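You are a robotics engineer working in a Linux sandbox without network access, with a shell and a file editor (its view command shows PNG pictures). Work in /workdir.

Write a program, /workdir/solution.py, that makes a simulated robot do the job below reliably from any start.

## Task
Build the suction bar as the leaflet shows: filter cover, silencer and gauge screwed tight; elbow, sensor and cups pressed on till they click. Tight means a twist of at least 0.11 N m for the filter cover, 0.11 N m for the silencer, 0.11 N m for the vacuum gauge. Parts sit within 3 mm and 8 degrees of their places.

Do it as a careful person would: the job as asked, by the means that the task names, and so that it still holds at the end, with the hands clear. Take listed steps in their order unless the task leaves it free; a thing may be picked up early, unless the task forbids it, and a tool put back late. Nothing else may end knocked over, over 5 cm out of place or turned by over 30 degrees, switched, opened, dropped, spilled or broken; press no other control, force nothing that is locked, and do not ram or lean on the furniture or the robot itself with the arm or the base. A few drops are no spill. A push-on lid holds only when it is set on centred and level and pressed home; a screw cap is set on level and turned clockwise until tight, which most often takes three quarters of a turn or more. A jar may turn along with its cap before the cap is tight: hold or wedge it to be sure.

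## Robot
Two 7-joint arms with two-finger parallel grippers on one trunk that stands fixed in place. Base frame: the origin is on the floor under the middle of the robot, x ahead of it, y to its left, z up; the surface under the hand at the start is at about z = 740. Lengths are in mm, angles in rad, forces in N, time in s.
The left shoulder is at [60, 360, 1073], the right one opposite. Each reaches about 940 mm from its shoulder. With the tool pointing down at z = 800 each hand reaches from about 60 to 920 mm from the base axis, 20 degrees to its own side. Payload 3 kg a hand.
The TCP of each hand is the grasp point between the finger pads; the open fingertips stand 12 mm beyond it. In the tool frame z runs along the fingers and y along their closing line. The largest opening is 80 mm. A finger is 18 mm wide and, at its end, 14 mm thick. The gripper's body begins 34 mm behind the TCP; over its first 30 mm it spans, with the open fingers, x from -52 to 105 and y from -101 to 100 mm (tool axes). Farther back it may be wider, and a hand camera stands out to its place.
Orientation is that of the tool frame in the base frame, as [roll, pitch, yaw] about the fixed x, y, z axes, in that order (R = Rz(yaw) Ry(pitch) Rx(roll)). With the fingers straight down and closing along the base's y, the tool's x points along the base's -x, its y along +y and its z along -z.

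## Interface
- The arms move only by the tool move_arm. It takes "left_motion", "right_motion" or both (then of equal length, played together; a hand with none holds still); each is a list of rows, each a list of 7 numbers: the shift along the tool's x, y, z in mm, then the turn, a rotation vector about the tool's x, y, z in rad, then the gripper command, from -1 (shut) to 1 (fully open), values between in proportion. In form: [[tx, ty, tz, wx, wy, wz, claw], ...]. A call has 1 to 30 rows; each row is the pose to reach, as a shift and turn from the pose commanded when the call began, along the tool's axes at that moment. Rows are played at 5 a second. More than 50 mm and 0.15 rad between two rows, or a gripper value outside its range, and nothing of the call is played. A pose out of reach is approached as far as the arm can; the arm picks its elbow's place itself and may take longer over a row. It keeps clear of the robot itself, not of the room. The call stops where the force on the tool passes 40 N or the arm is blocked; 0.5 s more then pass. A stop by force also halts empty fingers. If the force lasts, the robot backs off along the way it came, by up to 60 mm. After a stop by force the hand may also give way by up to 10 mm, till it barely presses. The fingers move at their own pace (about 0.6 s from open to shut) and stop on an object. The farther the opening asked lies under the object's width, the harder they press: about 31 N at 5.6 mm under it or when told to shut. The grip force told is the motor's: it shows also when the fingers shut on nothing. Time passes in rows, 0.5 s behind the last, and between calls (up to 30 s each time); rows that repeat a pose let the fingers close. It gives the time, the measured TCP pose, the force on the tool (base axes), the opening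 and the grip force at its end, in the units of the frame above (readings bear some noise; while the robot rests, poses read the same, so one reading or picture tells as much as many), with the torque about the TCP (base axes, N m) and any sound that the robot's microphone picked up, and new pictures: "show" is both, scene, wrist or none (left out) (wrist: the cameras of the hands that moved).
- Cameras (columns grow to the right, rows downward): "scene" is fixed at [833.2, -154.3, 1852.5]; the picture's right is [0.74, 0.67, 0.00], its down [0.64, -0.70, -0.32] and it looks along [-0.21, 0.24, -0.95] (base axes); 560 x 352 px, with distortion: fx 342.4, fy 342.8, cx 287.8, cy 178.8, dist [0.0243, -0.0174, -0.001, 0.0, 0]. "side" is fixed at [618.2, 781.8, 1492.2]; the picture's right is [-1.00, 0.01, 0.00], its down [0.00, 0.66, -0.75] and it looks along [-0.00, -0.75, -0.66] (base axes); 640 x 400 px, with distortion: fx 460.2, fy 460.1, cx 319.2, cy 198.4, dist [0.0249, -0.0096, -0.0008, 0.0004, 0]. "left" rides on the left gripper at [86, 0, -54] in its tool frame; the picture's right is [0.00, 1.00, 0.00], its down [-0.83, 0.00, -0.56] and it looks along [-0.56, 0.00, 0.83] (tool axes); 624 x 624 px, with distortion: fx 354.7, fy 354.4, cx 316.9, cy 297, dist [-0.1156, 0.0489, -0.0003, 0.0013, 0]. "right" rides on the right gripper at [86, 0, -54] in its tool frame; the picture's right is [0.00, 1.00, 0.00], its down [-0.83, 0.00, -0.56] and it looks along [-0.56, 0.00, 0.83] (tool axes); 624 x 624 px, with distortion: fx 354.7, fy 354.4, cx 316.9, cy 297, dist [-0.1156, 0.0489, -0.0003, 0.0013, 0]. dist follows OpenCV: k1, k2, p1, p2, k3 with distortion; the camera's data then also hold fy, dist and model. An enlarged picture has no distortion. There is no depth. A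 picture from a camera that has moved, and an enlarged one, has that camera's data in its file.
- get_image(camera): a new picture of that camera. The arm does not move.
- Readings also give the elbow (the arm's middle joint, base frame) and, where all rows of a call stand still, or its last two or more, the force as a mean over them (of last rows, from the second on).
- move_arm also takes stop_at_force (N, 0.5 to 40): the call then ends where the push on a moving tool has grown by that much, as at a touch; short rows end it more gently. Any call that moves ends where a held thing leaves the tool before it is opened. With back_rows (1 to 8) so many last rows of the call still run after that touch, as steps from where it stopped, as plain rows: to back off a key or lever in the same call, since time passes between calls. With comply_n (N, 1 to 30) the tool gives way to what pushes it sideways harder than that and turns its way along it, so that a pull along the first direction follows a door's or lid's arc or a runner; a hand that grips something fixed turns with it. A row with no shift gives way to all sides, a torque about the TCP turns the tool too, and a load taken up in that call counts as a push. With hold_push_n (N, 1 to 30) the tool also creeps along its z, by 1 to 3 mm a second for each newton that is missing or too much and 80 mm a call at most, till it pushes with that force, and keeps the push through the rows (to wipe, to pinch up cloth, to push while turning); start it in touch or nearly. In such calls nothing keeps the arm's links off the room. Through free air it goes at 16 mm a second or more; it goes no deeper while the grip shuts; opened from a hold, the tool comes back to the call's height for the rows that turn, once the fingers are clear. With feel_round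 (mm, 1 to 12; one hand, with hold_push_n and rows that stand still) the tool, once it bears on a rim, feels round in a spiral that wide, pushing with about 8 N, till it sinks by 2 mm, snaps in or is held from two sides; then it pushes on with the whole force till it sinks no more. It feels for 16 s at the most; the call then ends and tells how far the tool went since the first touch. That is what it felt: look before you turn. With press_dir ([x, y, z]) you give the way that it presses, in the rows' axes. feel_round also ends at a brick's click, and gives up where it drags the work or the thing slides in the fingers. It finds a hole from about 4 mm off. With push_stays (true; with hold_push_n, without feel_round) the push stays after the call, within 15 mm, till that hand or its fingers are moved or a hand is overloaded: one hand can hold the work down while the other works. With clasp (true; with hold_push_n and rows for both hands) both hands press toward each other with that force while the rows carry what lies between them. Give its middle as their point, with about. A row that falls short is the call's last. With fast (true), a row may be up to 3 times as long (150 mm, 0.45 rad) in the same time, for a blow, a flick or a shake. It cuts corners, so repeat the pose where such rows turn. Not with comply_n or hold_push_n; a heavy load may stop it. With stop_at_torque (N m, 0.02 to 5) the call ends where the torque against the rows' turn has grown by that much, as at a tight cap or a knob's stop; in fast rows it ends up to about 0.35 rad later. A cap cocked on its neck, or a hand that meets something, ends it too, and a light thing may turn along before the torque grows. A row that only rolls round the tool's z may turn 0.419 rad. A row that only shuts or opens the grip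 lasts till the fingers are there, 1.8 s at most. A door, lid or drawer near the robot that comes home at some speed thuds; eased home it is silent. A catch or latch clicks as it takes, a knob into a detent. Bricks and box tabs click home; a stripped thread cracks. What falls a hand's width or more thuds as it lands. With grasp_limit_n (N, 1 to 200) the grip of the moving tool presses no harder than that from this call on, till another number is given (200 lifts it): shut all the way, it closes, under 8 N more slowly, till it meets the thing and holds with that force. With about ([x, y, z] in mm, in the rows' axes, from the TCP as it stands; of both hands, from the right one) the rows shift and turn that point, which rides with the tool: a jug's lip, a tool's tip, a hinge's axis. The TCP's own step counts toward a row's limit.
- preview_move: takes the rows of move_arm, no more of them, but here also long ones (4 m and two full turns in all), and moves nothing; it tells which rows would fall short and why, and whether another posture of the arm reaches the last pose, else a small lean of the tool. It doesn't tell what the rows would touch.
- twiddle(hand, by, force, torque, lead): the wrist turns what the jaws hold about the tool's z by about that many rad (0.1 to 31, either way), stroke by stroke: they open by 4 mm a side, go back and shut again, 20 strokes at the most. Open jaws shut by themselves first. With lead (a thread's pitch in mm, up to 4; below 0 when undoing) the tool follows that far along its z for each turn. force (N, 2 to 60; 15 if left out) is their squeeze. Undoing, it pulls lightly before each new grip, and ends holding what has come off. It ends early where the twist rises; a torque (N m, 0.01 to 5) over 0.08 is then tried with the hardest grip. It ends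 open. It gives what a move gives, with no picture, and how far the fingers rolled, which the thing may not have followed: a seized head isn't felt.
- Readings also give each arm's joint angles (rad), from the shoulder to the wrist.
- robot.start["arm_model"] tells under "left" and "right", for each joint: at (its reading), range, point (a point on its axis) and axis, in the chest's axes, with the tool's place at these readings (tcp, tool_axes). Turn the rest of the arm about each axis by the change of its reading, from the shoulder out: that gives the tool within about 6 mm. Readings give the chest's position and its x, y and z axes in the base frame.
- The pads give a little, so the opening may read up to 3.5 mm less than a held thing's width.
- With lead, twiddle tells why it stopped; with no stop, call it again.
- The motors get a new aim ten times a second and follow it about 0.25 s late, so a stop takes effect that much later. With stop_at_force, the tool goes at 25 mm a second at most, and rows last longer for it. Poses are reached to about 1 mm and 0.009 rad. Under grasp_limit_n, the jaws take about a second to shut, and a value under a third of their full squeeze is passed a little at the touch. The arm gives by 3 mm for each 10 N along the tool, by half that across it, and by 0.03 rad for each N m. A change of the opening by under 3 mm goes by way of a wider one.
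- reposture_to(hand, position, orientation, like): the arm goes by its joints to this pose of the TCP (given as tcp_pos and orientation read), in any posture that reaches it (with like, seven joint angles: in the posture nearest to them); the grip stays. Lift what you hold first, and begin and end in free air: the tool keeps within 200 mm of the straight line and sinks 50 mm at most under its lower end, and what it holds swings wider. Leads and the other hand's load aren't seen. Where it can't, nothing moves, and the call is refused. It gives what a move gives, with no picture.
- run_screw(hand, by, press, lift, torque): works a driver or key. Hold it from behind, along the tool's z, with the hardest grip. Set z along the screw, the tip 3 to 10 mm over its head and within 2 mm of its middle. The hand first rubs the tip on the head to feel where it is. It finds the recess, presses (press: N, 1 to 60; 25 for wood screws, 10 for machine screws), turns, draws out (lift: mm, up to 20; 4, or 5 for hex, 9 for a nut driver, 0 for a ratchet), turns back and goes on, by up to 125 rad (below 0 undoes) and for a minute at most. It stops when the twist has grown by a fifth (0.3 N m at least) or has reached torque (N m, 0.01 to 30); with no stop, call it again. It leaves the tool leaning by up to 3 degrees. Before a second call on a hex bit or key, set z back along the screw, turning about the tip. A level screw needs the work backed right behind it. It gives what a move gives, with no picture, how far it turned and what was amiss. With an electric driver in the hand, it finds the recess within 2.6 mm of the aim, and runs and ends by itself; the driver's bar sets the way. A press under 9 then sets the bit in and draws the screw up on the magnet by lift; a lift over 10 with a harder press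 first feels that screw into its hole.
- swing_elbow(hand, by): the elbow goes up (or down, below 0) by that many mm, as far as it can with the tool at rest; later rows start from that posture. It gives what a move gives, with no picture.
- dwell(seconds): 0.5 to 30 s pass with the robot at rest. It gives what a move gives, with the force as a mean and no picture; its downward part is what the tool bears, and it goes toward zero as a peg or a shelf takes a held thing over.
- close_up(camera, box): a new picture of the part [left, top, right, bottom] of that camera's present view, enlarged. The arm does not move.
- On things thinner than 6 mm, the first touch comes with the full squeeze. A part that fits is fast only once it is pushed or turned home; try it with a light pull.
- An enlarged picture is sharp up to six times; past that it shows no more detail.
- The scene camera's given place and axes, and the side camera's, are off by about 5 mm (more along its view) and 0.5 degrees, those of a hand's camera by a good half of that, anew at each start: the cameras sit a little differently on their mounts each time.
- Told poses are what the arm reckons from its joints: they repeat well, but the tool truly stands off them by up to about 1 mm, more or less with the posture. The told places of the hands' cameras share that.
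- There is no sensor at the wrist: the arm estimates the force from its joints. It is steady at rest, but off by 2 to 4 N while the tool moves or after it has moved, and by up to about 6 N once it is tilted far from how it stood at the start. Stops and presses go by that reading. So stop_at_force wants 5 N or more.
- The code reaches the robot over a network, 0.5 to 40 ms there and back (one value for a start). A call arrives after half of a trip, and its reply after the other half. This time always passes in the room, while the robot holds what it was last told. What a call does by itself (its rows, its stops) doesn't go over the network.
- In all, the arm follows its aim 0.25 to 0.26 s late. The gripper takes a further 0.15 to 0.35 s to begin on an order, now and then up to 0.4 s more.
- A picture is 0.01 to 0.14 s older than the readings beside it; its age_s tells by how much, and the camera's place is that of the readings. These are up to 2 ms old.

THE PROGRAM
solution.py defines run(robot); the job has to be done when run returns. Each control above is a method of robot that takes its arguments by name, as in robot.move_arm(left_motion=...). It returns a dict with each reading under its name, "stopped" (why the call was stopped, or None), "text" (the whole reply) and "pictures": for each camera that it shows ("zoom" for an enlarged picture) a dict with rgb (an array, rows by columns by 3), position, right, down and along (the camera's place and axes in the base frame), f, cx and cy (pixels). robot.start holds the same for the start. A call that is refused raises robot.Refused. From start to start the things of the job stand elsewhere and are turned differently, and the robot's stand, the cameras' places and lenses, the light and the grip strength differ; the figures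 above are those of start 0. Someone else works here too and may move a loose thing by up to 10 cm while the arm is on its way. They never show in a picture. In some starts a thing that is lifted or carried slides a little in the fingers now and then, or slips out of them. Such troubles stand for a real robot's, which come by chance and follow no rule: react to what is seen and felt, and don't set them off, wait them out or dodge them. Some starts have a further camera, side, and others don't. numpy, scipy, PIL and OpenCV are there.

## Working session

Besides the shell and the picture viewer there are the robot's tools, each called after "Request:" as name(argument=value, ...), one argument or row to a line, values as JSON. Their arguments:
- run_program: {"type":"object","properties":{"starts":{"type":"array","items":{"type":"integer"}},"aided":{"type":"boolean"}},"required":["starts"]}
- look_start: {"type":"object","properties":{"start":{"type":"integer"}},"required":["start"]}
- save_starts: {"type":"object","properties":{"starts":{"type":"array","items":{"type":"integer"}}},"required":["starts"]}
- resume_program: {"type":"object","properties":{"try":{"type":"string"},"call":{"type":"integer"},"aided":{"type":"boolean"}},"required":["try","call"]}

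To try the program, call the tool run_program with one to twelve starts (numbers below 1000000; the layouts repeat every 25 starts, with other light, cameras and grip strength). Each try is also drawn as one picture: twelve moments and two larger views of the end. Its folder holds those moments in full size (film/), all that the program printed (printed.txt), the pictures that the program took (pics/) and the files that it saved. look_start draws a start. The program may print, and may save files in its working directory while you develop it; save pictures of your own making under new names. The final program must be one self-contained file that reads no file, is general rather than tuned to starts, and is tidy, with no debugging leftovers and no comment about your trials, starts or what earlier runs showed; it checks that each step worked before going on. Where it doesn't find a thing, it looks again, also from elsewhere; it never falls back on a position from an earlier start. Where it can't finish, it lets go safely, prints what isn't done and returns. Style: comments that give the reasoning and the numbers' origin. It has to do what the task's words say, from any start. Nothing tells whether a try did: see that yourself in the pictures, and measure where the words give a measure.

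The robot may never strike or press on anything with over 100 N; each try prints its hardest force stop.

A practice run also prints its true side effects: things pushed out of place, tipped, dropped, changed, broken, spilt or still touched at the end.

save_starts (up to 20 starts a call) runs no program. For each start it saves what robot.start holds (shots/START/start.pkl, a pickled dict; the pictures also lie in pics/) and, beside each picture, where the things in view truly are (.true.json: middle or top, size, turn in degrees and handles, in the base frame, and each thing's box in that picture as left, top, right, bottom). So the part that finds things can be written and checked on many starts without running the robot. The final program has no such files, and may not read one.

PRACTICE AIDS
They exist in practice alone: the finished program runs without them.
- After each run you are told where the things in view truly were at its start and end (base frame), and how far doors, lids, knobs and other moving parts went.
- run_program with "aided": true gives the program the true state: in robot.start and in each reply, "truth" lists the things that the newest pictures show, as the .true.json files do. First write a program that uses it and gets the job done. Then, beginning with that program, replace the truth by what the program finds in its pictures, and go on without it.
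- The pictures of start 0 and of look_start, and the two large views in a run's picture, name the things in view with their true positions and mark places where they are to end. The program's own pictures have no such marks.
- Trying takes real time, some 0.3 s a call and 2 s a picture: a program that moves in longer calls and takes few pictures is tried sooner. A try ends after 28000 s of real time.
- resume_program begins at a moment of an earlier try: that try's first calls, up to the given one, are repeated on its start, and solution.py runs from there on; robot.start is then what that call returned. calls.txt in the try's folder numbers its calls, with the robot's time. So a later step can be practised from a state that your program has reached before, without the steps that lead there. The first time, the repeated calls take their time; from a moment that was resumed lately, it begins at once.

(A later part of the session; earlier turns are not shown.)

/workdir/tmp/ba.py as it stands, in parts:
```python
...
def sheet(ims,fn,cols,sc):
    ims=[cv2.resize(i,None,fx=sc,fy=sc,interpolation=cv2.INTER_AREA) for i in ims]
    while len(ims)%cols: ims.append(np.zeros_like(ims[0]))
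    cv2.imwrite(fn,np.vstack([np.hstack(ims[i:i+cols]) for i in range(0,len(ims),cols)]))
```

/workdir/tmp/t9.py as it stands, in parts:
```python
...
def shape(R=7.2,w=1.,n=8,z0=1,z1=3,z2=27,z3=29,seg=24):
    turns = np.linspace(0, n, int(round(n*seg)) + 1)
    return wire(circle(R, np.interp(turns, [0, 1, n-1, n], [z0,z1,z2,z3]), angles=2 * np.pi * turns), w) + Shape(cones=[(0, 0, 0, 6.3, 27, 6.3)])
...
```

```bash
cd /workdir && ./mk.sh && python tmp/lint.py | grep -v arity; wc -l solution.py; cat src/a_geom.py src/b_models.py
```

```text
2019 lines
foreign attrs ['Refused', 'as_matrix', 'as_rotvec', 'close_up', 'get_image', 'move_arm', 'normal', 'query', 'start', 'swing_elbow', 'x']
2019 solution.py
"""Builds the suction bar.

Everything is found by matching edge models of the kit to the pictures of the hand cameras.
Each part is measured before it is gripped, again in the fingers over its seat, and once more
after it has been let go. A part that is not where it should be is searched for, stood up again
if it has fallen, and fitted anew. Lengths are in mm, angles in rad, forces in N.
"""
import copy
import itertools
from collections import Counter
from dataclasses import dataclass, replace
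from functools import cached_property
from operator import itemgetter

import cv2
import numpy as np
from scipy.optimize import least_squares
from scipy.spatial import KDTree
from scipy.spatial.distance import cdist
from scipy.spatial.transform import Rotation

UP = np.array([0.0, 0.0, 1.0])
FIRST, SECOND = itemgetter(0), itemgetter(1)


class Trouble(Exception):
    """A step did not give what it should; the message says what was seen or felt."""


# ------------------------------------------------------------------ geometry

def pose(position=(0, 0, 0), turn=(0, 0, 0)):
    """4 x 4 transform from a position and a rotation vector or matrix."""
    T = np.eye(4)
    turn = np.array(turn, float)
    T[:3, :3] = turn if turn.ndim == 2 else Rotation.from_rotvec(turn).as_matrix()
    T[:3, 3] = position
    return T


def apply(T, points):
    return np.asarray(points, float) @ T[:3, :3].T + T[:3, 3]


def inverse(T):
    return np.linalg.inv(T)


def spin(angle):
    return pose(turn=angle * UP)


def turn_about(point, turn):
    return pose(point, turn) @ pose(-point)


def rotvec(T):
    return Rotation.from_matrix(T[:3, :3]).as_rotvec()


def bearing(v):
    return np.arctan2(v[..., 1], v[..., 0])


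def slant(T):
    """Angle between a pose's z axis and the vertical."""
    return float(np.arccos(np.clip(T[2, 2], -1, 1)))


def wrap(angle, period=2 * np.pi):
    return (angle + period / 2) % period - period / 2


def norm(v):
    return np.linalg.norm(v, axis=-1)


def around(count):
    return np.arange(count) * 2 * np.pi / count


def span(half, step):
    return np.arange(-int(half / step), int(half / step) + 1) * float(step)


def grid(*axes):
    return np.stack(np.meshgrid(*axes, indexing="ij"), -1).reshape(-1, len(axes)).astype(float)


def circle(r, z, at=(0, 0), angles=np.linspace(0, 2 * np.pi, 73)):
    angles = np.asarray(angles, float)
    return np.c_[at[0] + r * np.cos(angles), at[1] + r * np.sin(angles), z + 0 * angles]


def along(line, step):
    """Points about step apart on a polyline, and its directions there."""
    legs = np.diff(line, axis=0)
    lengths = norm(legs)
    ends = np.cumsum(lengths)
    count = max(2, int(ends[-1] / step))
    way = (np.arange(count) + 0.5) * ends[-1] / count
    leg = np.searchsorted(ends, way)
    directions = legs[leg] / lengths[leg, None]
    return np.asarray(line)[leg + 1] - directions * (ends[leg] - way)[:, None], directions


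class Shape:
    """A thing as a camera sees it: edges to look for, and solids that hide edges."""

    def __init__(self, wires=(), walls=(), cones=(), boxes=()):
        self.wires = list(wires)  # polyline and radius: 0 is a sharp edge, more a rounded one
        self.walls = list(walls)  # upright cones whose outline shows: x, y, z0, r0, z1, r1
        self.cones = list(cones)  # solid, given like walls and with the radius of a bore
        self.boxes = list(boxes)  # solid: lowest corner, highest corner

    def __add__(self, other):
        return Shape(self.wires + other.wires, self.walls + other.walls,
                     self.cones + other.cones, self.boxes + other.boxes)

    def edges(self, eye, step):
        """Points about step apart on the edges that show from eye, and their directions."""
        edges = []
        for line, radius in self.wires:
            points, directions = along(line, step)
            aside = np.cross(directions, eye - points)
            aside /= norm(aside)[:, None] + 1e-9
            edges += [(points + r * aside, directions) for r in {-radius, radius}]
        for x, y, z0, r0, z1, r1 in self.walls:
            # The outline runs where the line of sight grazes the cone.
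            toward = eye[:2] - (x, y)
            cosine = (r0 + (r1 - r0) * (eye[2] - z0) / (z1 - z0)) / (norm(toward) + 1e-9)
            if abs(cosine) < 1:
                angles = bearing(toward) + np.arccos(cosine) * np.array([-1, 1])
                edges += [along(line, step) for line in
                          zip(circle(r0, z0, (x, y), angles), circle(r1, z1, (x, y), angles))]
        points, directions = (np.vstack(column) for column in zip(*edges))
        shown = ~self.hides(points, eye, -0.15)
        return points[shown], directions[shown]

    def hides(self, points, eye, grow):
        """Which points have one of the solids, grown by so much, between them and eye."""
        ray = eye - points
        ray[np.abs(ray) < 1e-9] = 1e-9
        hidden = np.zeros(len(points), bool)
        for low, high in self.boxes:
            a = (np.subtract(low, grow) - points) / ray
            b = (np.add(high, grow) - points) / ray
            hidden |= np.minimum(a, b).max(1).clip(0) < np.maximum(a, b).min(1).clip(None, 1)
        for x, y, z0, r0, z1, r1, bore in self.cones:
            a = (z0 - grow - points[:, 2]) / ray[:, 2]
            b = (z1 + grow - points[:, 2]) / ray[:, 2]
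            t0, t1 = np.minimum(a, b).clip(0), np.maximum(a, b).clip(None, 1)
            # Between the end planes, (distance from the axis)^2 - radius^2 is a parabola in t.
            slope = (r1 - r0) / (z1 - z0)
            r, dr = r0 + grow + slope * (points[:, 2] - z0), slope * ray[:, 2]
            off = points[:, :2] - (x, y)
            A = (ray[:, :2] ** 2).sum(1) - dr ** 2
            B = (ray[:, :2] * off).sum(1) - r * dr
            C = (off ** 2).sum(1) - r ** 2
            t = np.array([t0, t1, np.clip(-B / np.maximum(A, 1e-9), t0, t1)])
            through = norm(off + t[:2, :, None] * ray[:, :2]).max(0) < bore - grow
            hidden |= (t0 < t1) & ((A * t * t + 2 * B * t + C).min(0) < 0) & ~through
        return hidden

    @cached_property
    def cloud(self):
        """Points about 5 mm apart all over the thing, for keeping clear of it."""
        points = [along(line, 5)[0] + radius * way
                  for line, radius in self.wires for way in np.r_[np.eye(3), -np.eye(3)][:6 if radius else 1]]
        for x, y, z0, r0, z1, r1 in {*(cone[:6] for cone in self.cones), *self.walls}:
            angles = around(4 * max(3, int(max(r0, r1) / 3)))
            points += [circle(r0 + t * (r1 - r0), z0 + t * (z1 - z0), (x, y), angles)
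                       for t in np.linspace(0, 1, 2 + int((z1 - z0) / 7))]
        for low, high in self.boxes:
            sides = [np.linspace(a, b, 2 + int((b - a) / 10)) for a, b in zip(low, high)]
            points.append(grid(sides[0], sides[1], high[2:]))
        return np.vstack(points)


def wire(line, radius=0.0):
    return Shape(wires=[(np.array(line, float), radius)])


def turned(*profile, rings, at=(0, 0), bore=0.0):
    """A turned body from its (radius, height) profile; rings numbers the corners that show."""
    cones = [(*at, z0, r0, z1, r1, bore) for (r0, z0), (r1, z1) in zip(profile, profile[1:]) if z1 > z0]
    return Shape(wires=[(circle(*profile[i], at), 0.0) for i in rings], cones=cones,
                 walls=[cone[:6] for cone in cones if cone[4] - cone[2] > 3.5])


def rings(*circles):
    """Sharp round edges about the axis, each given by radius and height."""
    return Shape(wires=[(circle(r, z), 0.0) for r, z in circles])


class Coil(Shape):
    """A wound wire that passes the given heights turn by turn. From afar only its outline counts."""

    def __init__(self, r, wire_r, heights):
        turns = np.linspace(0, len(heights) - 1, 12 * len(heights) - 11)
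        line = circle(r, np.interp(turns, range(len(heights)), heights), angles=2 * np.pi * turns)
        super().__init__(wires=[(line[:13], wire_r), (line[-13:], wire_r)],
                         walls=[(0, 0, heights[0], r + 0.8 * wire_r, heights[-1], r + 0.8 * wire_r)],
                         cones=[(0, 0, 0, r - wire_r, heights[-2], r - wire_r, 0)])
        self.whole, self.beads, self.wire_r = wire(line, wire_r), along(line, wire_r)[0], wire_r
        self.tube = turned((r + wire_r / 2, heights[1]), (r + wire_r / 2, heights[-2]), rings=[], bore=r - wire_r / 2)

    def edges(self, eye, step):
        if step > 1.5 * self.wire_r:
            return super().edges(eye, step)
        points, directions = self.whole.edges(eye, step)
        # Where turns lie before turns, edges match nearly anywhere, so only every fourth point counts.
        inner = self.tube.hides(points, eye, 0) | self.tube.hides(points, 2 * points - eye, 0)
        counted = ~inner | (np.arange(len(points)) % 4 == 0)
        points, directions = points[counted], directions[counted]
        sight = (eye - points) / norm(eye - points)[:, None]
        ahead = sight @ self.beads.T - (sight * points).sum(1)[:, None]
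        aside = cdist(points, self.beads, "sqeuclidean") - ahead ** 2
        shown = ~((ahead > 0) & (aside < (0.9 * self.wire_r) ** 2)).any(1)
        return points[shown], directions[shown]


def rectangle(half_x, half_y, z, at=(0, 0)):
    return [(at[0] + i * half_x, at[1] + j * half_y, z)
            for i, j in ((-1, -1), (1, -1), (1, 1), (-1, 1), (-1, -1))]


def hexagon(r, z, at):
    return wire(circle(r, z, at, np.linspace(0, 2 * np.pi, 7)))


def block(half_x, half_y, z0, z1, at=(0, 0)):
    return Shape(boxes=[((at[0] - half_x, at[1] - half_y, z0), (at[0] + half_x, at[1] + half_y, z1))])


def rounded_block(half_x, half_y, height, r):
    """A block on z = 0 whose twelve edges are rounded with radius r."""
    x, y = half_x - r, half_y - r
    low, high = rectangle(x, y, r), rectangle(x, y, height - r)
    solid = block(half_x, y, r, height - r) + block(x, half_y, r, height - r) + block(x, y, 0, height)
    return sum((wire(line, r) for line in (low, high, *zip(low[:4], high[:4]))), solid)


# ---------------------------------------------------------------- the things
# Sizes are those of the kit, in mm, measured in enlarged pictures. A part's frame has its
# origin in the middle of its foot. The bar's lies on the table under its middle, with x from
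# the row of ports to the row of stems and y toward the air port.

TABLE = 740.0  # height of the table as the task gives it; the bar's pose refines it
TRAY = 8.0     # thickness of the trays

STEMS = [(24, 90.5 * (1.5 - i)) for i in range(4)]  # "4 x 90.5" is printed on the bar
AIR_PORT, FILTER_PORT, EJECTOR_PORT, GAUGE_PORT, SENSOR_PORT = (
    (-22, y) for y in (150, 82, 0, -82, -150))
BAR_SIZE, STEM_TOP = (100, 360, 30), 93
BAR = sum(
    (turned((4.96, 34), (4.96, 91.65), (3.63, STEM_TOP), at=at, rings=[1, 2]) + hexagon(11.1, 34, at)
     for at in STEMS),
    rounded_block(BAR_SIZE[0] / 2, BAR_SIZE[1] / 2, BAR_SIZE[2], 2)
    + turned((4, 30), (4, 40), (3, 41), at=AIR_PORT, rings=[0, 1, 2])
    + turned((14.1, 30), (14.1, 38.5), (4, 40), (4, 53), (3, 54), at=FILTER_PORT, rings=[3, 4])
    + turned((10.8, 30), (10.8, 47), (9.8, 48), at=EJECTOR_PORT, rings=[1])
    + turned((5, 33), (5, 42), (4, 44), at=GAUGE_PORT, rings=[2]) + hexagon(8.06, 33, GAUGE_PORT)
    + wire(rectangle(14.36, 18.3, 36.65, SENSOR_PORT)) + wire(rectangle(14.36, 18.3, 30, SENSOR_PORT))
    + block(14.36, 18.3, 30, 36.65, SENSOR_PORT)
    + block(17, 13, 0, 7, (0, 193)) + block(17, 13, 0, 7, (0, -193)))  # the brackets that hold it down


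def leaflet_shape():
    """The lines of the leaflet: an A3 board that leans back by 30 degrees, with two rows of five panels."""
    lines = [[(0, y, 14), (0, y, 277)] for y in np.linspace(-201.3, 201.3, 6)]
    lines += [[(0, -210, z), (0, 210, z)] for z in (6, 145, 277, 303)]
    return sum((wire(apply(LEAFLET_LEAN, line)) for line in lines), Shape())


LEAFLET_LEAN = pose(turn=(0, np.radians(30), 0))
LEAFLET = leaflet_shape()

# The outline of the two black pads of an open hand as its camera sees them, in the tool's frame.
PADS = sum((wire(np.multiply(line, (1, sign, 1))) for sign in (-1, 1) for line in (
    [(8.85, 41, 10.1), (8.85, 49.35, 10.1), (8.85, 49.35, -4.9)],
    [(8.85, 48.45, -4.9), (-8.85, 48.45, -4.9), (-8.85, 40, -4.9), (-8.85, 40, 1)])), Shape())

# Hue in degrees, and ranges of saturation and brightness. All are taken relative to the table,
# which takes out a camera's cast and exposure.
COLOURS = {
    "red": (2, (0.35, 1), (0.15, 1.3)),
    "orange": (24, (0.3, 1), (0.35, 1.8)),
    "brass": (41, (0.22, 0.8), (0.2, 1.8)),
    "yellow": (53, (0.45, 1), (0.35, 1.7)),
    "blue": (219, (0.4, 1), (0.2, 1.4)),
    "pale blue": (212, (0.12, 0.34), (0.3, 1.1)),
    "black": (None, (0, 0.2), (0.01, 0.3)),
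    "grey": (None, (0, 0.12), (0.4, 1.1)),
    "steel": (None, (0, 0.13), (0.25, 1.8)),
    "white": (None, (0, 0.11), (0.55, 2.0)),
    "dark": (None, (0, 1), (0.01, 0.6)),
}


def side(colour, r, *heights, where="side"):
    """A patch of colour on the side of a round part that faces the camera; a neck does not show from above."""
    return colour, where, np.vstack([circle(r, z, angles=(-0.7, 0, 0.7)) for z in heights])


def face(colour, r, z, where="top"):
    """A ring of colour that shows from the part's top, from its foot, or always."""
    return colour, where, circle(r, z, angles=around(6))


def tipped(*degrees):
    """What points up, in a part's frame, when it is tipped about its y axis by each of the angles."""
    return [(np.sin(angle), 0, np.cos(angle)) for angle in np.radians(degrees)]


@dataclass
class Pinch:
    """A place where the pads can hold a part."""
    height: float
    width: float
    line: tuple = None   # the closing line in the part's frame; None where the part is round
    middle: float = 0.0  # how far along that line the middle lies off the axis


@dataclass(eq=False)
class Kind:
    """A kind of part: what it looks like, how it can be held and how it can lie."""
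    name: str
    shape: Shape
    radius: float
    height: float
    patches: list              # its colours, the most telling one first
    pinches: list              # the best one first
    ups: list                  # what may point up, in its frame, after a fall
    period: float = 0.0        # where its turn matters: the turn after which it is the same again
    phases: int = 1            # where it does not: how many turns must still be tried to match its edges
    reversible: bool = False   # both ends are alike
    stand: Shape = None        # the peg or holder that it has on its tray

    @property
    def extent(self):
        return max(self.radius, self.height / 2)

    def middle(self, T):
        return apply(T, self.height / 2 * UP)

    def lowest(self, T):
        return apply(T, self.shape.cloud)[:, 2].min()


def spout_ring(r, y):
    """A circle round the elbow's spout, which points along y, as the leaflet shows it on the bar."""
    return circle(r, y)[:, [0, 2, 1]] + 21 * UP


def elbow_shape():
    shape = turned((8, 0), (8, 13), (8, 27), (6, 30), rings=[0, 1, 3]) + rings((4.3, 0))
    for y0, y1, r in ((8, 17, 6.5), (17, 20, 7)):
        shape += wire([(0, y0, 21), (0, y1, 21)], r) + wire(spout_ring(7, y1))
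    return shape + block(4.5, 6.5, 16.5, 25.5, (0, 13.5))


def peg(r):
    return turned((r, 0), (r, 11), rings=[])


ACROSS, LENGTHWISE = (1, 0, 0), (0, 1, 0)
SPRING = Kind(
    "spring", Coil(7.2, 0.97, [1, 3, 7, 11, 15, 19, 23, 27, 29]), 8.2, 30,
    [side("ribbed", 7, 7, 15, 23), face("ribbed", 5, 27, "always")],
    [Pinch(24.5, 16.4), Pinch(27, 16.4), Pinch(19, 16.4)], tipped(90), phases=8, reversible=True, stand=peg(3.5))
BUSH = Kind(
    "bush", turned((10, 0), (10, 18), rings=[0, 1], bore=5.3)
    + rings((6.15, 0), (5.33, 0.8), (5.33, 17.2), (6.15, 18)), 10, 18,
    [side("brass", 10, 5, 13), face("brass", 8, 18), face("dark", 1.5, 18)],
    [Pinch(13, 20), Pinch(15, 20)], tipped(90), reversible=True, stand=peg(4))
FILTER = Kind(
    "filter", turned((10, 0), (10, 26), rings=[0, 1], bore=4.5) + rings((5.2, 0), (5.2, 26)), 10, 26,
    [side("white", 10, 6, 13, 20), face("white", 7.5, 26), face("dark", 1, 26)],
    [Pinch(19, 20), Pinch(22, 20)], tipped(90), reversible=True, stand=peg(4))
CARTRIDGE = Kind(
    "ejector cartridge", turned((4.8, 0), (6, 1.3), (6, 34.5), (4.8, 36), rings=[0, 1, 3])
    + rings((6, 5.7), (6, 7.5), (6, 28.2), (6, 30)), 6, 36,
    [side("orange", 6, 19, 24), face("orange", 3, 36)],
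    [Pinch(28.5, 12), Pinch(31, 12), Pinch(22, 12)], tipped(90), reversible=True, stand=peg(8))
COVER = Kind(
    "filter cover", turned((18.5, 0), (18.5, 12), (17.5, 12), (17.5, 41), rings=[0, 2, 3]), 17.5, 42,
    [side("pale blue", 17.5, 26, 35), face("pale blue", 10, 42), side("black", 18.5, 5), face("black", 17, 0, "foot")],
    [Pinch(33, 35), Pinch(36, 35), Pinch(23, 35), Pinch(7, 37)], tipped(91.5, 180))
SILENCER = Kind(
    "silencer", turned((15, 0), (15, 36), (13, 38), rings=[0, 1, 2]) + rings((10, 38.15), (11.5, 0)), 15, 38,
    [side("black", 15, 8, 18, 28), face("black", 6, 0, "foot"), face("black", 12.5, 38), face("grey", 6, 38)],
    [Pinch(28, 30), Pinch(31, 30), Pinch(20, 30), Pinch(8, 30)], tipped(90, 180))
GAUGE = Kind(
    "gauge", turned((9, 0), (9, 14), (20, 15), (20, 31), (19, 32), rings=[0, 2, 3, 4])
    + rings((17.8, 32.2), (5.5, 0)), 20, 32,
    [face("white", 10, 32), side("brass", 9, 3, where="neck"), face("brass", 7.3, 0, "foot"), face("dark", 0.5, 33),
     side("steel", 20, 23)],
    [Pinch(28, 40), Pinch(23, 40), Pinch(5, 18)], tipped(53.5, 90, 180))
SENSOR = Kind(
    "sensor", rounded_block(11, 15, 32, 1.5) + wire(rectangle(8, 12, 32.1)), 15, 32,
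    [side("yellow", 11, 8, 16), face("yellow", 5.5, 0, "foot"), face("dark", 5.5, 32)],
    [Pinch(z, width, line) for z in (26, 29, 18, 7) for width, line in ((30, LENGTHWISE), (22, ACROSS))],
    [*tipped(90, -90, 180), (0, 1, 0), (0, -1, 0)], period=np.pi)
ELBOW = Kind(
    "elbow", elbow_shape(), 8, 30,
    [side("black", 7, 18, 24), side("brass", 8, 3, 8), ("blue", "always", spout_ring(5.5, 19)[::12])],
    [Pinch(22, 16, ACROSS), Pinch(25, 16, ACROSS), Pinch(27.5, 16, ACROSS), Pinch(22, 28, LENGTHWISE, 6), Pinch(5, 16)],
    [*tipped(90, -90, 180), (0, -0.78, 0.62)], period=2 * np.pi)
CUP = Kind(
    "cup", turned((11, 0), (11, 15), (20, 19), (13, 22), (26, 33), (26, 35), rings=[0, 2, 4, 5])
    + rings((24, 35), (5.5, 0)), 26, 35,
    [side("blue", 12, 20, 30), face("blue", 22, 34), face("blue", 22, 30, "foot")],
    [Pinch(33, 52), Pinch(6, 22)], tipped(65.5, 180))


# The size of each tray, and the slots on it where the parts are laid out.
TRAYS = [
    ((180, 100, TRAY), [(kind, (46 * (i - 1.5), y)) for i in range(4) for kind, y in ((SPRING, 26), (BUSH, -26))]),
    ((420, 56, TRAY), [(kind, (60 * (i - 3), 0))
                       for i, kind in enumerate((ELBOW, FILTER, COVER, CARTRIDGE, SILENCER, GAUGE, SENSOR))]),
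    ((158, 136, TRAY), [(CUP, (x, y)) for x in (-45, 45) for y in (-39, 39)]),
]


@dataclass(eq=False)
class Seat:
    """Where a part belongs on the bar; heights are those of the part's foot."""
    kind: Kind
    at: tuple
    entry: float       # where it begins to pass over, or into, what is there
    home: float        # where it ends
    joint: str = "slide"
    lead: float = 0.0  # pitch of its thread
    drop: float = 0.0  # how far it is left to slide down by itself, which gives the hand room;
                       # below 0, how far the hand presses on beyond its place

    @property
    def way(self):
        return self.entry - self.home


THREAD_TURNS = 3  # each of the three threads is this many turns long

# The leaflet's steps 2 to 8, in its order.
SEATS = [
    *(Seat(SPRING, at, STEM_TOP, 34, drop=12) for at in STEMS),
    *(Seat(BUSH, at, STEM_TOP, 64, drop=2) for at in STEMS),
    Seat(FILTER, FILTER_PORT, 54, 40, drop=1), Seat(CARTRIDGE, EJECTOR_PORT, 48, 30, drop=1),
    Seat(COVER, FILTER_PORT, 66, 30.5, "screw", 1.5), Seat(SILENCER, EJECTOR_PORT, 66, 39, "screw", 1.5),
    Seat(GAUGE, GAUGE_PORT, 44, 33, "screw", 1.0),
    Seat(SENSOR, SENSOR_PORT, 37, 30, "click", drop=-4), Seat(ELBOW, AIR_PORT, 41, 30, "click", drop=-4),
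    *(Seat(CUP, at, STEM_TOP, 82.5, "click", drop=-4) for at in reversed(STEMS)),
]
KINDS = list(dict.fromkeys(seat.kind for seat in SEATS))
```

Request:
run_program(
  starts=[109,110,111,112,113,114],
)

```text
start 109: the program ran to its end; ended at 716 s after 451 calls; force stops 0; side effects: none; picture: runs/037_start109/film.png
truly, at the start (base frame, mm): coil spring middle [667.0, 421.0, 763.0], turned -109.0 degrees; brass bush middle [650.0, 372.0, 757.0], turned -109.0 degrees; coil spring middle [711.0, 406.0, 763.0], turned -109.0 degrees; brass bush middle [693.0, 357.0, 757.0], turned -109.0 degrees; coil spring middle [754.0, 391.0, 763.0], turned -109.0 degrees; brass bush middle [737.0, 342.0, 757.0], turned -109.0 degrees; coil spring middle [797.0, 376.0, 763.0], turned -109.0 degrees; brass bush middle [780.0, 326.0, 757.0], turned -109.0 degrees; white filter middle [712.0, 178.0, 761.0], turned -92.0 degrees; ejector cartridge middle [709.0, 58.0, 766.0], turned -92.0 degrees; suction cup middle [781.0, -219.0, 765.0], turned -91.0 degrees; suction cup middle [871.0, -221.0, 765.0], turned -91.0 degrees; suction cup middle [780.0, -297.0, 765.0], turned -91.0 degrees; suction cup middle [870.0, -299.0, 765.0], turned -91.0 degrees; air elbow middle [714.0, 244.0, 763.0], turned -92.0 degrees; filter cover middle [710.0, 118.0, 769.0], turned -92.0 degrees
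truly, at the end (base frame, mm): coil spring middle [834.0, 185.0, 789.0], turned -119.0 degrees; brass bush middle [835.0, 185.0, 813.0], turned -119.0 degrees; coil spring middle [834.0, 95.0, 789.0], turned -141.0 degrees; brass bush middle [834.0, 95.0, 813.0], turned -129.0 degrees; coil spring middle [835.0, 5.0, 789.0], turned -142.0 degrees; brass bush middle [834.0, 4.0, 813.0], turned -129.0 degrees; coil spring middle [834.0, -86.0, 789.0], turned 141.0 degrees; brass bush middle [834.0, -86.0, 813.0], turned -149.0 degrees; white filter middle [788.0, 132.0, 793.0], turned -123.0 degrees; ejector cartridge middle [788.0, 49.0, 788.0], turned -102.0 degrees; suction cup middle [834.0, 4.0, 840.0], turned -81.0 degrees; suction cup middle [834.0, 185.0, 840.0], turned -52.0 degrees; suction cup middle [834.0, -86.0, 840.0], turned -71.0 degrees; suction cup middle [834.0, 95.0, 840.0], turned -91.0 degrees; air elbow middle [788.0, 206.0, 785.0], turned -91.0 degrees; filter cover middle [788.0, 132.0, 792.0], turned 102.0 degrees
The suction bar is built.

start 110: the program ran to its end; ended at 732 s after 453 calls; force stops 0; side effects: none; picture: runs/037_start110/film.png
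truly, at the start (base frame, mm): coil spring middle [765.0, 359.0, 763.0], turned -90.0 degrees; brass bush middle [765.0, 307.0, 757.0], turned -90.0 degrees; coil spring middle [811.0, 359.0, 763.0], turned -90.0 degrees; brass bush middle [811.0, 307.0, 757.0], turned -90.0 degrees; coil spring middle [857.0, 359.0, 763.0], turned -90.0 degrees; brass bush middle [857.0, 307.0, 757.0], turned -90.0 degrees; coil spring middle [903.0, 359.0, 763.0], turned -90.0 degrees; brass bush middle [903.0, 307.0, 757.0], turned -90.0 degrees; white filter middle [666.0, 161.0, 761.0], turned -97.0 degrees; ejector cartridge middle [651.0, 42.0, 766.0], turned -97.0 degrees; suction cup middle [657.0, -243.0, 765.0], turned -90.0 degrees; suction cup middle [747.0, -242.0, 765.0], turned -90.0 degrees; suction cup middle [658.0, -321.0, 765.0], turned -90.0 degrees; suction cup middle [748.0, -320.0, 765.0], turned -90.0 degrees; air elbow middle [674.0, 227.0, 763.0], turned -97.0 degrees; filter cover middle [658.0, 102.0, 769.0], turned -97.0 degrees
truly, at the end (base frame, mm): coil spring middle [835.0, 185.0, 789.0], turned -99.0 degrees; brass bush middle [834.0, 186.0, 813.0], turned -89.0 degrees; coil spring middle [834.0, 95.0, 789.0], turned -109.0 degrees; brass bush middle [834.0, 95.0, 813.0], turned -99.0 degrees; coil spring middle [834.0, 4.0, 789.0], turned -109.0 degrees; brass bush middle [834.0, 5.0, 813.0], turned -110.0 degrees; coil spring middle [833.0, -86.0, 789.0], turned -119.0 degrees; brass bush middle [834.0, -86.0, 813.0], turned -149.0 degrees; white filter middle [788.0, 132.0, 793.0], turned -129.0 degrees; ejector cartridge middle [788.0, 50.0, 788.0], turned -96.0 degrees; suction cup middle [834.0, 4.0, 840.0], turned -69.0 degrees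; suction cup middle [834.0, 95.0, 840.0], turned -10.0 degrees; suction cup middle [834.0, -86.0, 840.0], turned -59.0 degrees; suction cup middle [834.0, 185.0, 840.0], turned -45.0 degrees; air elbow middle [788.0, 206.0, 785.0], turned -90.0 degrees; filter cover middle [788.0, 132.0, 792.0], turned 106.0 degrees
The suction bar is built.

start 111: the program ran to its end; ended at 740 s after 465 calls; force stops 0; side effects: none; picture: runs/037_start111/film.png
truly, at the start (base frame, mm): coil spring middle [736.0, 423.0, 763.0], turned -116.0 degrees; brass bush middle [713.0, 377.0, 757.0], turned -116.0 degrees; coil spring middle [777.0, 403.0, 763.0], turned -116.0 degrees; brass bush middle [754.0, 356.0, 757.0], turned -116.0 degrees; coil spring middle [818.0, 383.0, 763.0], turned -116.0 degrees; brass bush middle [795.0, 336.0, 757.0], turned -116.0 degrees; coil spring middle [860.0, 362.0, 763.0], turned -116.0 degrees; brass bush middle [837.0, 316.0, 757.0], turned -116.0 degrees; white filter middle [665.0, 154.0, 761.0], turned -104.0 degrees; ejector cartridge middle [637.0, 37.0, 766.0], turned -104.0 degrees; suction cup middle [668.0, -234.0, 765.0], turned -95.0 degrees; suction cup middle [757.0, -243.0, 765.0], turned -95.0 degrees; suction cup middle [661.0, -312.0, 765.0], turned -95.0 degrees; suction cup middle [750.0, -320.0, 765.0], turned -95.0 degrees; air elbow middle [681.0, 218.0, 763.0], turned -104.0 degrees; filter cover middle [651.0, 96.0, 769.0], turned -104.0 degrees
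truly, at the end (base frame, mm): coil spring middle [835.0, 185.0, 789.0], turned -136.0 degrees; brass bush middle [834.0, 185.0, 813.0], turned -126.0 degrees; coil spring middle [834.0, 96.0, 789.0], turned -136.0 degrees; brass bush middle [834.0, 95.0, 813.0], turned -126.0 degrees; coil spring middle [834.0, 4.0, 789.0], turned -136.0 degrees; brass bush middle [834.0, 5.0, 813.0], turned -136.0 degrees; coil spring middle [834.0, -86.0, 789.0], turned -168.0 degrees; brass bush middle [834.0, -86.0, 813.0], turned -146.0 degrees; white filter middle [788.0, 131.0, 793.0], turned -125.0 degrees; ejector cartridge middle [788.0, 49.0, 788.0], turned -104.0 degrees; suction cup middle [834.0, 4.0, 840.0], turned -75.0 degrees; suction cup middle [834.0, 185.0, 840.0], turned -55.0 degrees; suction cup middle [834.0, -86.0, 840.0], turned -75.0 degrees; suction cup middle [834.0, 95.0, 840.0], turned -95.0 degrees; air elbow middle [788.0, 206.0, 785.0], turned -91.0 degrees; filter cover middle [788.0, 132.0, 792.0], turned 99.0 degrees
The suction bar is built.

start 112: the program ran to its end; ended at 743 s after 458 calls; force stops 0; side effects: none; picture: runs/037_start112/film.png
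truly, at the start (base frame, mm): coil spring middle [686.0, 402.0, 763.0], turned -104.0 degrees; brass bush middle [673.0, 352.0, 757.0], turned -104.0 degrees; coil spring middle [731.0, 391.0, 763.0], turned -104.0 degrees; brass bush middle [718.0, 340.0, 757.0], turned -104.0 degrees; coil spring middle [775.0, 379.0, 763.0], turned -104.0 degrees; brass bush middle [762.0, 329.0, 757.0], turned -104.0 degrees; coil spring middle [820.0, 368.0, 763.0], turned -104.0 degrees; brass bush middle [807.0, 317.0, 757.0], turned -104.0 degrees; white filter middle [641.0, 164.0, 761.0], turned -96.0 degrees; ejector cartridge middle [628.0, 45.0, 766.0], turned -96.0 degrees; suction cup middle [710.0, -245.0, 765.0], turned -111.0 degrees; suction cup middle [794.0, -277.0, 765.0], turned -111.0 degrees; suction cup middle [682.0, -318.0, 765.0], turned -111.0 degrees; suction cup middle [766.0, -350.0, 765.0], turned -111.0 degrees; air elbow middle [648.0, 230.0, 763.0], turned -96.0 degrees; filter cover middle [635.0, 104.0, 769.0], turned -96.0 degrees
truly, at the end (base frame, mm): coil spring middle [834.0, 185.0, 789.0], turned -125.0 degrees; brass bush middle [834.0, 185.0, 813.0], turned -94.0 degrees; coil spring middle [834.0, 95.0, 789.0], turned -125.0 degrees; brass bush middle [834.0, 95.0, 813.0], turned -124.0 degrees; coil spring middle [835.0, 5.0, 789.0], turned -125.0 degrees; brass bush middle [834.0, 4.0, 813.0], turned -125.0 degrees; coil spring middle [834.0, -86.0, 789.0], turned -135.0 degrees; brass bush middle [834.0, -86.0, 813.0], turned -134.0 degrees; white filter middle [788.0, 132.0, 793.0], turned -128.0 degrees; ejector cartridge middle [788.0, 49.0, 788.0], turned -96.0 degrees; suction cup middle [834.0, 4.0, 840.0], turned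 -91.0 degrees; suction cup middle [834.0, 185.0, 840.0], turned -70.0 degrees; suction cup middle [834.0, -86.0, 840.0], turned -91.0 degrees; suction cup middle [834.0, 95.0, 840.0], turned -91.0 degrees; air elbow middle [788.0, 206.0, 785.0], turned -91.0 degrees; filter cover middle [788.0, 132.0, 792.0], turned 107.0 degrees
The suction bar is built.

start 113: the program ran to its end; ended at 729 s after 454 calls; force stops 0; side effects: none; picture: runs/037_start113/film.png
truly, at the start (base frame, mm): coil spring middle [623.0, 376.0, 763.0], turned -113.0 degrees; brass bush middle [603.0, 328.0, 757.0], turned -113.0 degrees; coil spring middle [665.0, 358.0, 763.0], turned -113.0 degrees; brass bush middle [645.0, 310.0, 757.0], turned -113.0 degrees; coil spring middle [708.0, 340.0, 763.0], turned -113.0 degrees; brass bush middle [688.0, 292.0, 757.0], turned -113.0 degrees; coil spring middle [750.0, 322.0, 763.0], turned -113.0 degrees; brass bush middle [730.0, 274.0, 757.0], turned -113.0 degrees; white filter middle [654.0, 63.0, 761.0], turned -87.0 degrees; ejector cartridge middle [659.0, -57.0, 766.0], turned -87.0 degrees; suction cup middle [791.0, -261.0, 765.0], turned -98.0 degrees; suction cup middle [880.0, -275.0, 765.0], turned -98.0 degrees; suction cup middle [779.0, -339.0, 765.0], turned -98.0 degrees; suction cup middle [868.0, -352.0, 765.0], turned -98.0 degrees; air elbow middle [651.0, 129.0, 763.0], turned -87.0 degrees; filter cover middle [656.0, 3.0, 769.0], turned -87.0 degrees
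truly, at the end (base frame, mm): coil spring middle [834.0, 185.0, 789.0], turned -133.0 degrees; brass bush middle [834.0, 186.0, 813.0], turned -123.0 degrees; coil spring middle [834.0, 95.0, 789.0], turned -133.0 degrees; brass bush middle [834.0, 95.0, 813.0], turned -123.0 degrees; coil spring middle [834.0, 4.0, 789.0], turned -123.0 degrees; brass bush middle [834.0, 5.0, 813.0], turned -133.0 degrees; coil spring middle [834.0, -86.0, 789.0], turned 144.0 degrees; brass bush middle [834.0, -86.0, 813.0], turned -135.0 degrees; white filter middle [788.0, 131.0, 793.0], turned -56.0 degrees; ejector cartridge middle [788.0, 49.0, 788.0], turned -67.0 degrees; suction cup middle [834.0, 4.0, 840.0], turned -78.0 degrees; suction cup middle [834.0, 185.0, 840.0], turned -59.0 degrees; suction cup middle [834.0, -86.0, 840.0], turned -58.0 degrees; suction cup middle [834.0, 95.0, 840.0], turned -8.0 degrees; air elbow middle [788.0, 206.0, 785.0], turned -90.0 degrees; filter cover middle [788.0, 132.0, 792.0], turned 136.0 degrees
The suction bar is built.

start 114: the program ran to its end; ended at 725 s after 454 calls; force stops 0; side effects: none; picture: runs/037_start114/film.png
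truly, at the start (base frame, mm): coil spring middle [630.0, 360.0, 763.0], turned -90.0 degrees; brass bush middle [630.0, 308.0, 757.0], turned -90.0 degrees; coil spring middle [676.0, 360.0, 763.0], turned -90.0 degrees; brass bush middle [676.0, 308.0, 757.0], turned -90.0 degrees; coil spring middle [722.0, 360.0, 763.0], turned -90.0 degrees; brass bush middle [722.0, 308.0, 757.0], turned -90.0 degrees; coil spring middle [768.0, 360.0, 763.0], turned -90.0 degrees; brass bush middle [768.0, 308.0, 757.0], turned -90.0 degrees; white filter middle [670.0, 176.0, 761.0], turned -91.0 degrees; ejector cartridge middle [668.0, 56.0, 766.0], turned -91.0 degrees; suction cup middle [745.0, -232.0, 765.0], turned -104.0 degrees; suction cup middle [832.0, -255.0, 765.0], turned -104.0 degrees; suction cup middle [725.0, -308.0, 765.0], turned -104.0 degrees; suction cup middle [813.0, -330.0, 765.0], turned -104.0 degrees; air elbow middle [671.0, 242.0, 763.0], turned -91.0 degrees; filter cover middle [669.0, 116.0, 769.0], turned -91.0 degrees
truly, at the end (base frame, mm): coil spring middle [834.0, 185.0, 789.0], turned -100.0 degrees; brass bush middle [834.0, 185.0, 813.0], turned -100.0 degrees; coil spring middle [834.0, 95.0, 789.0], turned -110.0 degrees; brass bush middle [834.0, 95.0, 813.0], turned -100.0 degrees; coil spring middle [834.0, 5.0, 789.0], turned -109.0 degrees; brass bush middle [834.0, 5.0, 813.0], turned -109.0 degrees; coil spring middle [834.0, -85.0, 789.0], turned -89.0 degrees; brass bush middle [834.0, -86.0, 813.0], turned -120.0 degrees; white filter middle [788.0, 132.0, 793.0], turned -122.0 degrees; ejector cartridge middle [788.0, 50.0, 788.0], turned -91.0 degrees; suction cup middle [834.0, 4.0, 840.0], turned -95.0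 degrees; suction cup middle [834.0, 185.0, 840.0], turned -67.0 degrees; suction cup middle [834.0, -86.0, 840.0], turned -55.0 degrees; suction cup middle [834.0, 95.0, 840.0], turned -4.0 degrees; air elbow middle [788.0, 206.0, 785.0], turned -90.0 degrees; filter cover middle [788.0, 132.0, 792.0], turned 103.0 degrees
The suction bar is built.
```

View /workdir/runs/037_start109/film.png

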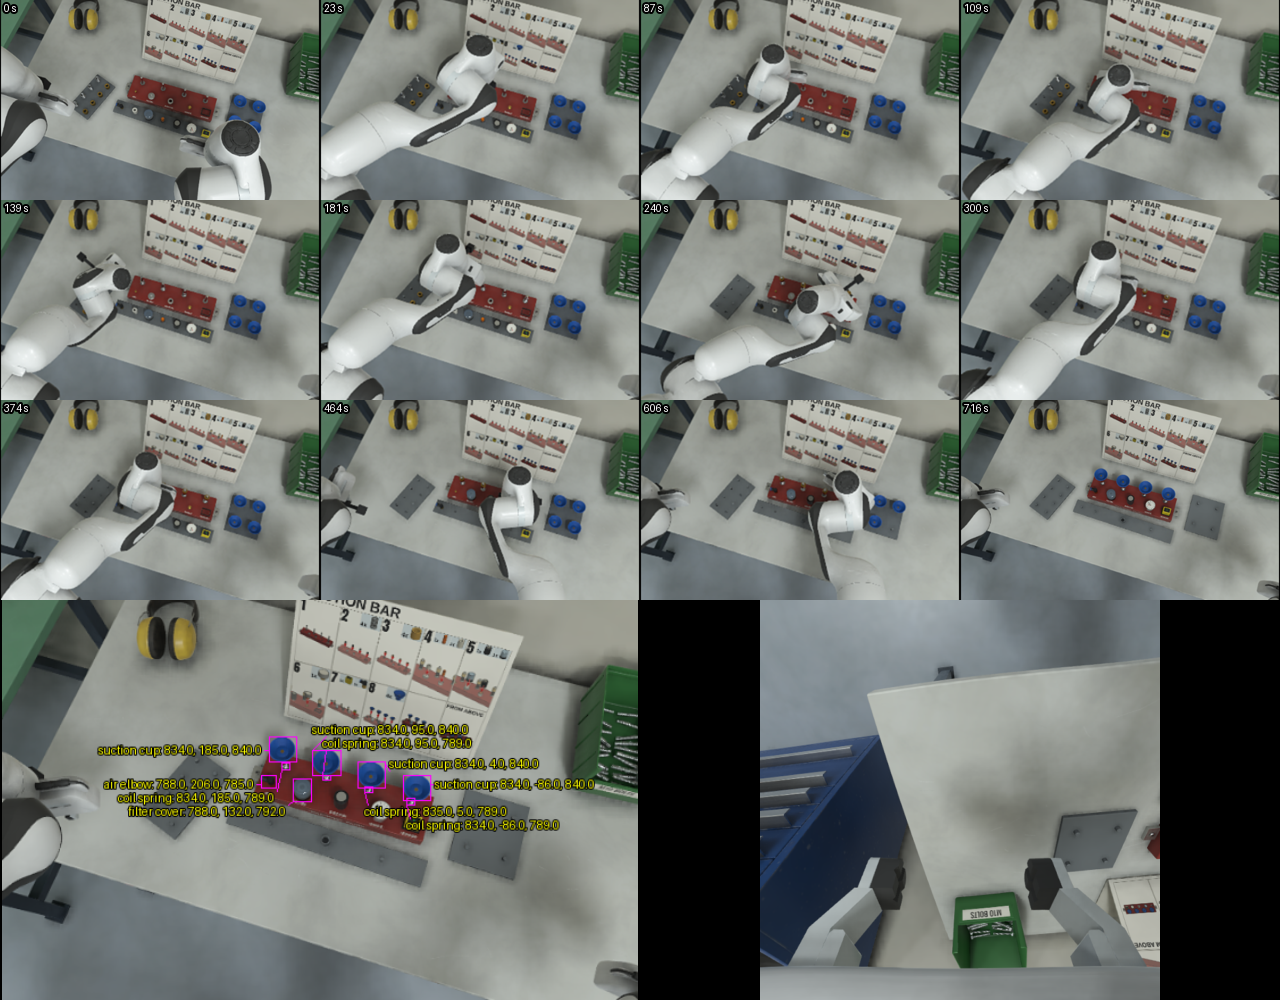

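```bash
cd /workdir; ls runs/037_start109 runs/037_start109/film; ls runs/037_start109/pics | tail -40 | tr '\n' ' '; tail -5 runs/037_start109/calls.txt; cat tmp/mg.py; cat runs/037_start109/pics/$(ls runs/037_start109/pics | grep json | tail -1)
```

```text
runs/037_start109:
calls.txt
film
film.png
pics
printed.txt
solution.py

runs/037_start109/film:
00_0s.png
01_23s.png
02_87s.png
03_109s.png
04_139s.png
05_181s.png
06_240s.png
07_300s.png
08_374s.png
09_464s.png
10_606s.png
11_716s.png
401_zoom.json 401_zoom.png 410_zoom.json 410_zoom.png 413_zoom.json 413_zoom.png 419_right.json 419_right.png 420_zoom.json 420_zoom.png 429_zoom.json 429_zoom.png 431_zoom.json 431_zoom.png 437_right.json 437_right.png 438_zoom.json 438_zoom.png 446_zoom.json 446_zoom.png 448_zoom.json 448_zoom.png 455_right.json 455_right.png 456_zoom.json 456_zoom.png 464_zoom.json 464_zoom.png 466_zoom.json 466_zoom.png 472_zoom.json 472_zoom.png 480_zoom.json 480_zoom.png 486_left.json 486_left.png 487_zoom.json 487_zoom.png 496_zoom.json 496_zoom.png 447 710.6 s move_arm
448 712.2 s move_arm
449 713.3 s move_arm
450 713.3 s close_up
451 716.5 s move_arm
import sys,cv2,numpy as np,os
# usage: mg.py out cols scale rot files...
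out,cols,sc,rot=sys.argv[1],int(sys.argv[2]),float(sys.argv[3]),int(sys.argv[4])
ims=[]
for f in sys.argv[5:]:
    im=cv2.imread(f)
    if rot: im=im[::-1,::-1].copy()
    im=cv2.resize(im,None,fx=sc,fy=sc,interpolation=cv2.INTER_AREA if sc<1 else cv2.INTER_CUBIC)
    cv2.putText(im,os.path.basename(f)[:-4],(3,14),0,0.45,(0,255,255),1)
    ims.append(im)
H=max(i.shape[0] for i in ims);W=max(i.shape[1] for i in ims)
ims=[cv2.copyMakeBorder(i,0,H-i.shape[0],0,W-i.shape[1],0) for i in ims]
while len(ims)%cols: ims.append(np.zeros_like(ims[0]))
cv2.imwrite(out,np.vstack([np.hstack(ims[i:i+cols]) for i in range(0,len(ims),cols)]))
{"position": [740.2, 185.5, 937.7], "right": [0.0035, 1.0, 0.0022], "down": [0.7304, -0.0041, 0.6831], "along": [0.6831, -0.0008, -0.7304], "f": 692.8, "cx": 318.9, "cy": 283.2, "age_s": 0.05}
```

```bash
cd /workdir && cat > tmp/sheet.py <<'E'
import sys,glob,cv2,numpy as np,os
# usage: sheet.py out pattern : per try, last wide right, last wide left, end scene crop
rows=[]
for d in sorted(glob.glob('runs/'+sys.argv[2])):
    ims=[]
    for cam in ('right','left'):
        f=sorted(glob.glob(d+f'/pics/*_{cam}.png'))[-1]; im=cv2.imread(f)[::-1,::-1][130:530].copy(); ims.append(im)
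    f=sorted(glob.glob(d+'/film/*.png'))[-1]; im=cv2.imread(f); ims.append(cv2.resize(im,None,fx=400/im.shape[0],fy=400/im.shape[0]))
    r=np.hstack(ims); cv2.putText(r,os.path.basename(d),(3,20),0,0.7,(0,255,255),2); rows.append(r)
W=max(r.shape[1] for r in rows)
cv2.imwrite(sys.argv[1],np.vstack([cv2.copyMakeBorder(r,0,0,0,W-r.shape[1],0) for r in rows]))
E
python tmp/sheet.py tmp/s1.png '037_start1[01][901]' ; python tmp/sheet.py tmp/s2.png '037_start11[234]'
```

```text
(no output)
```

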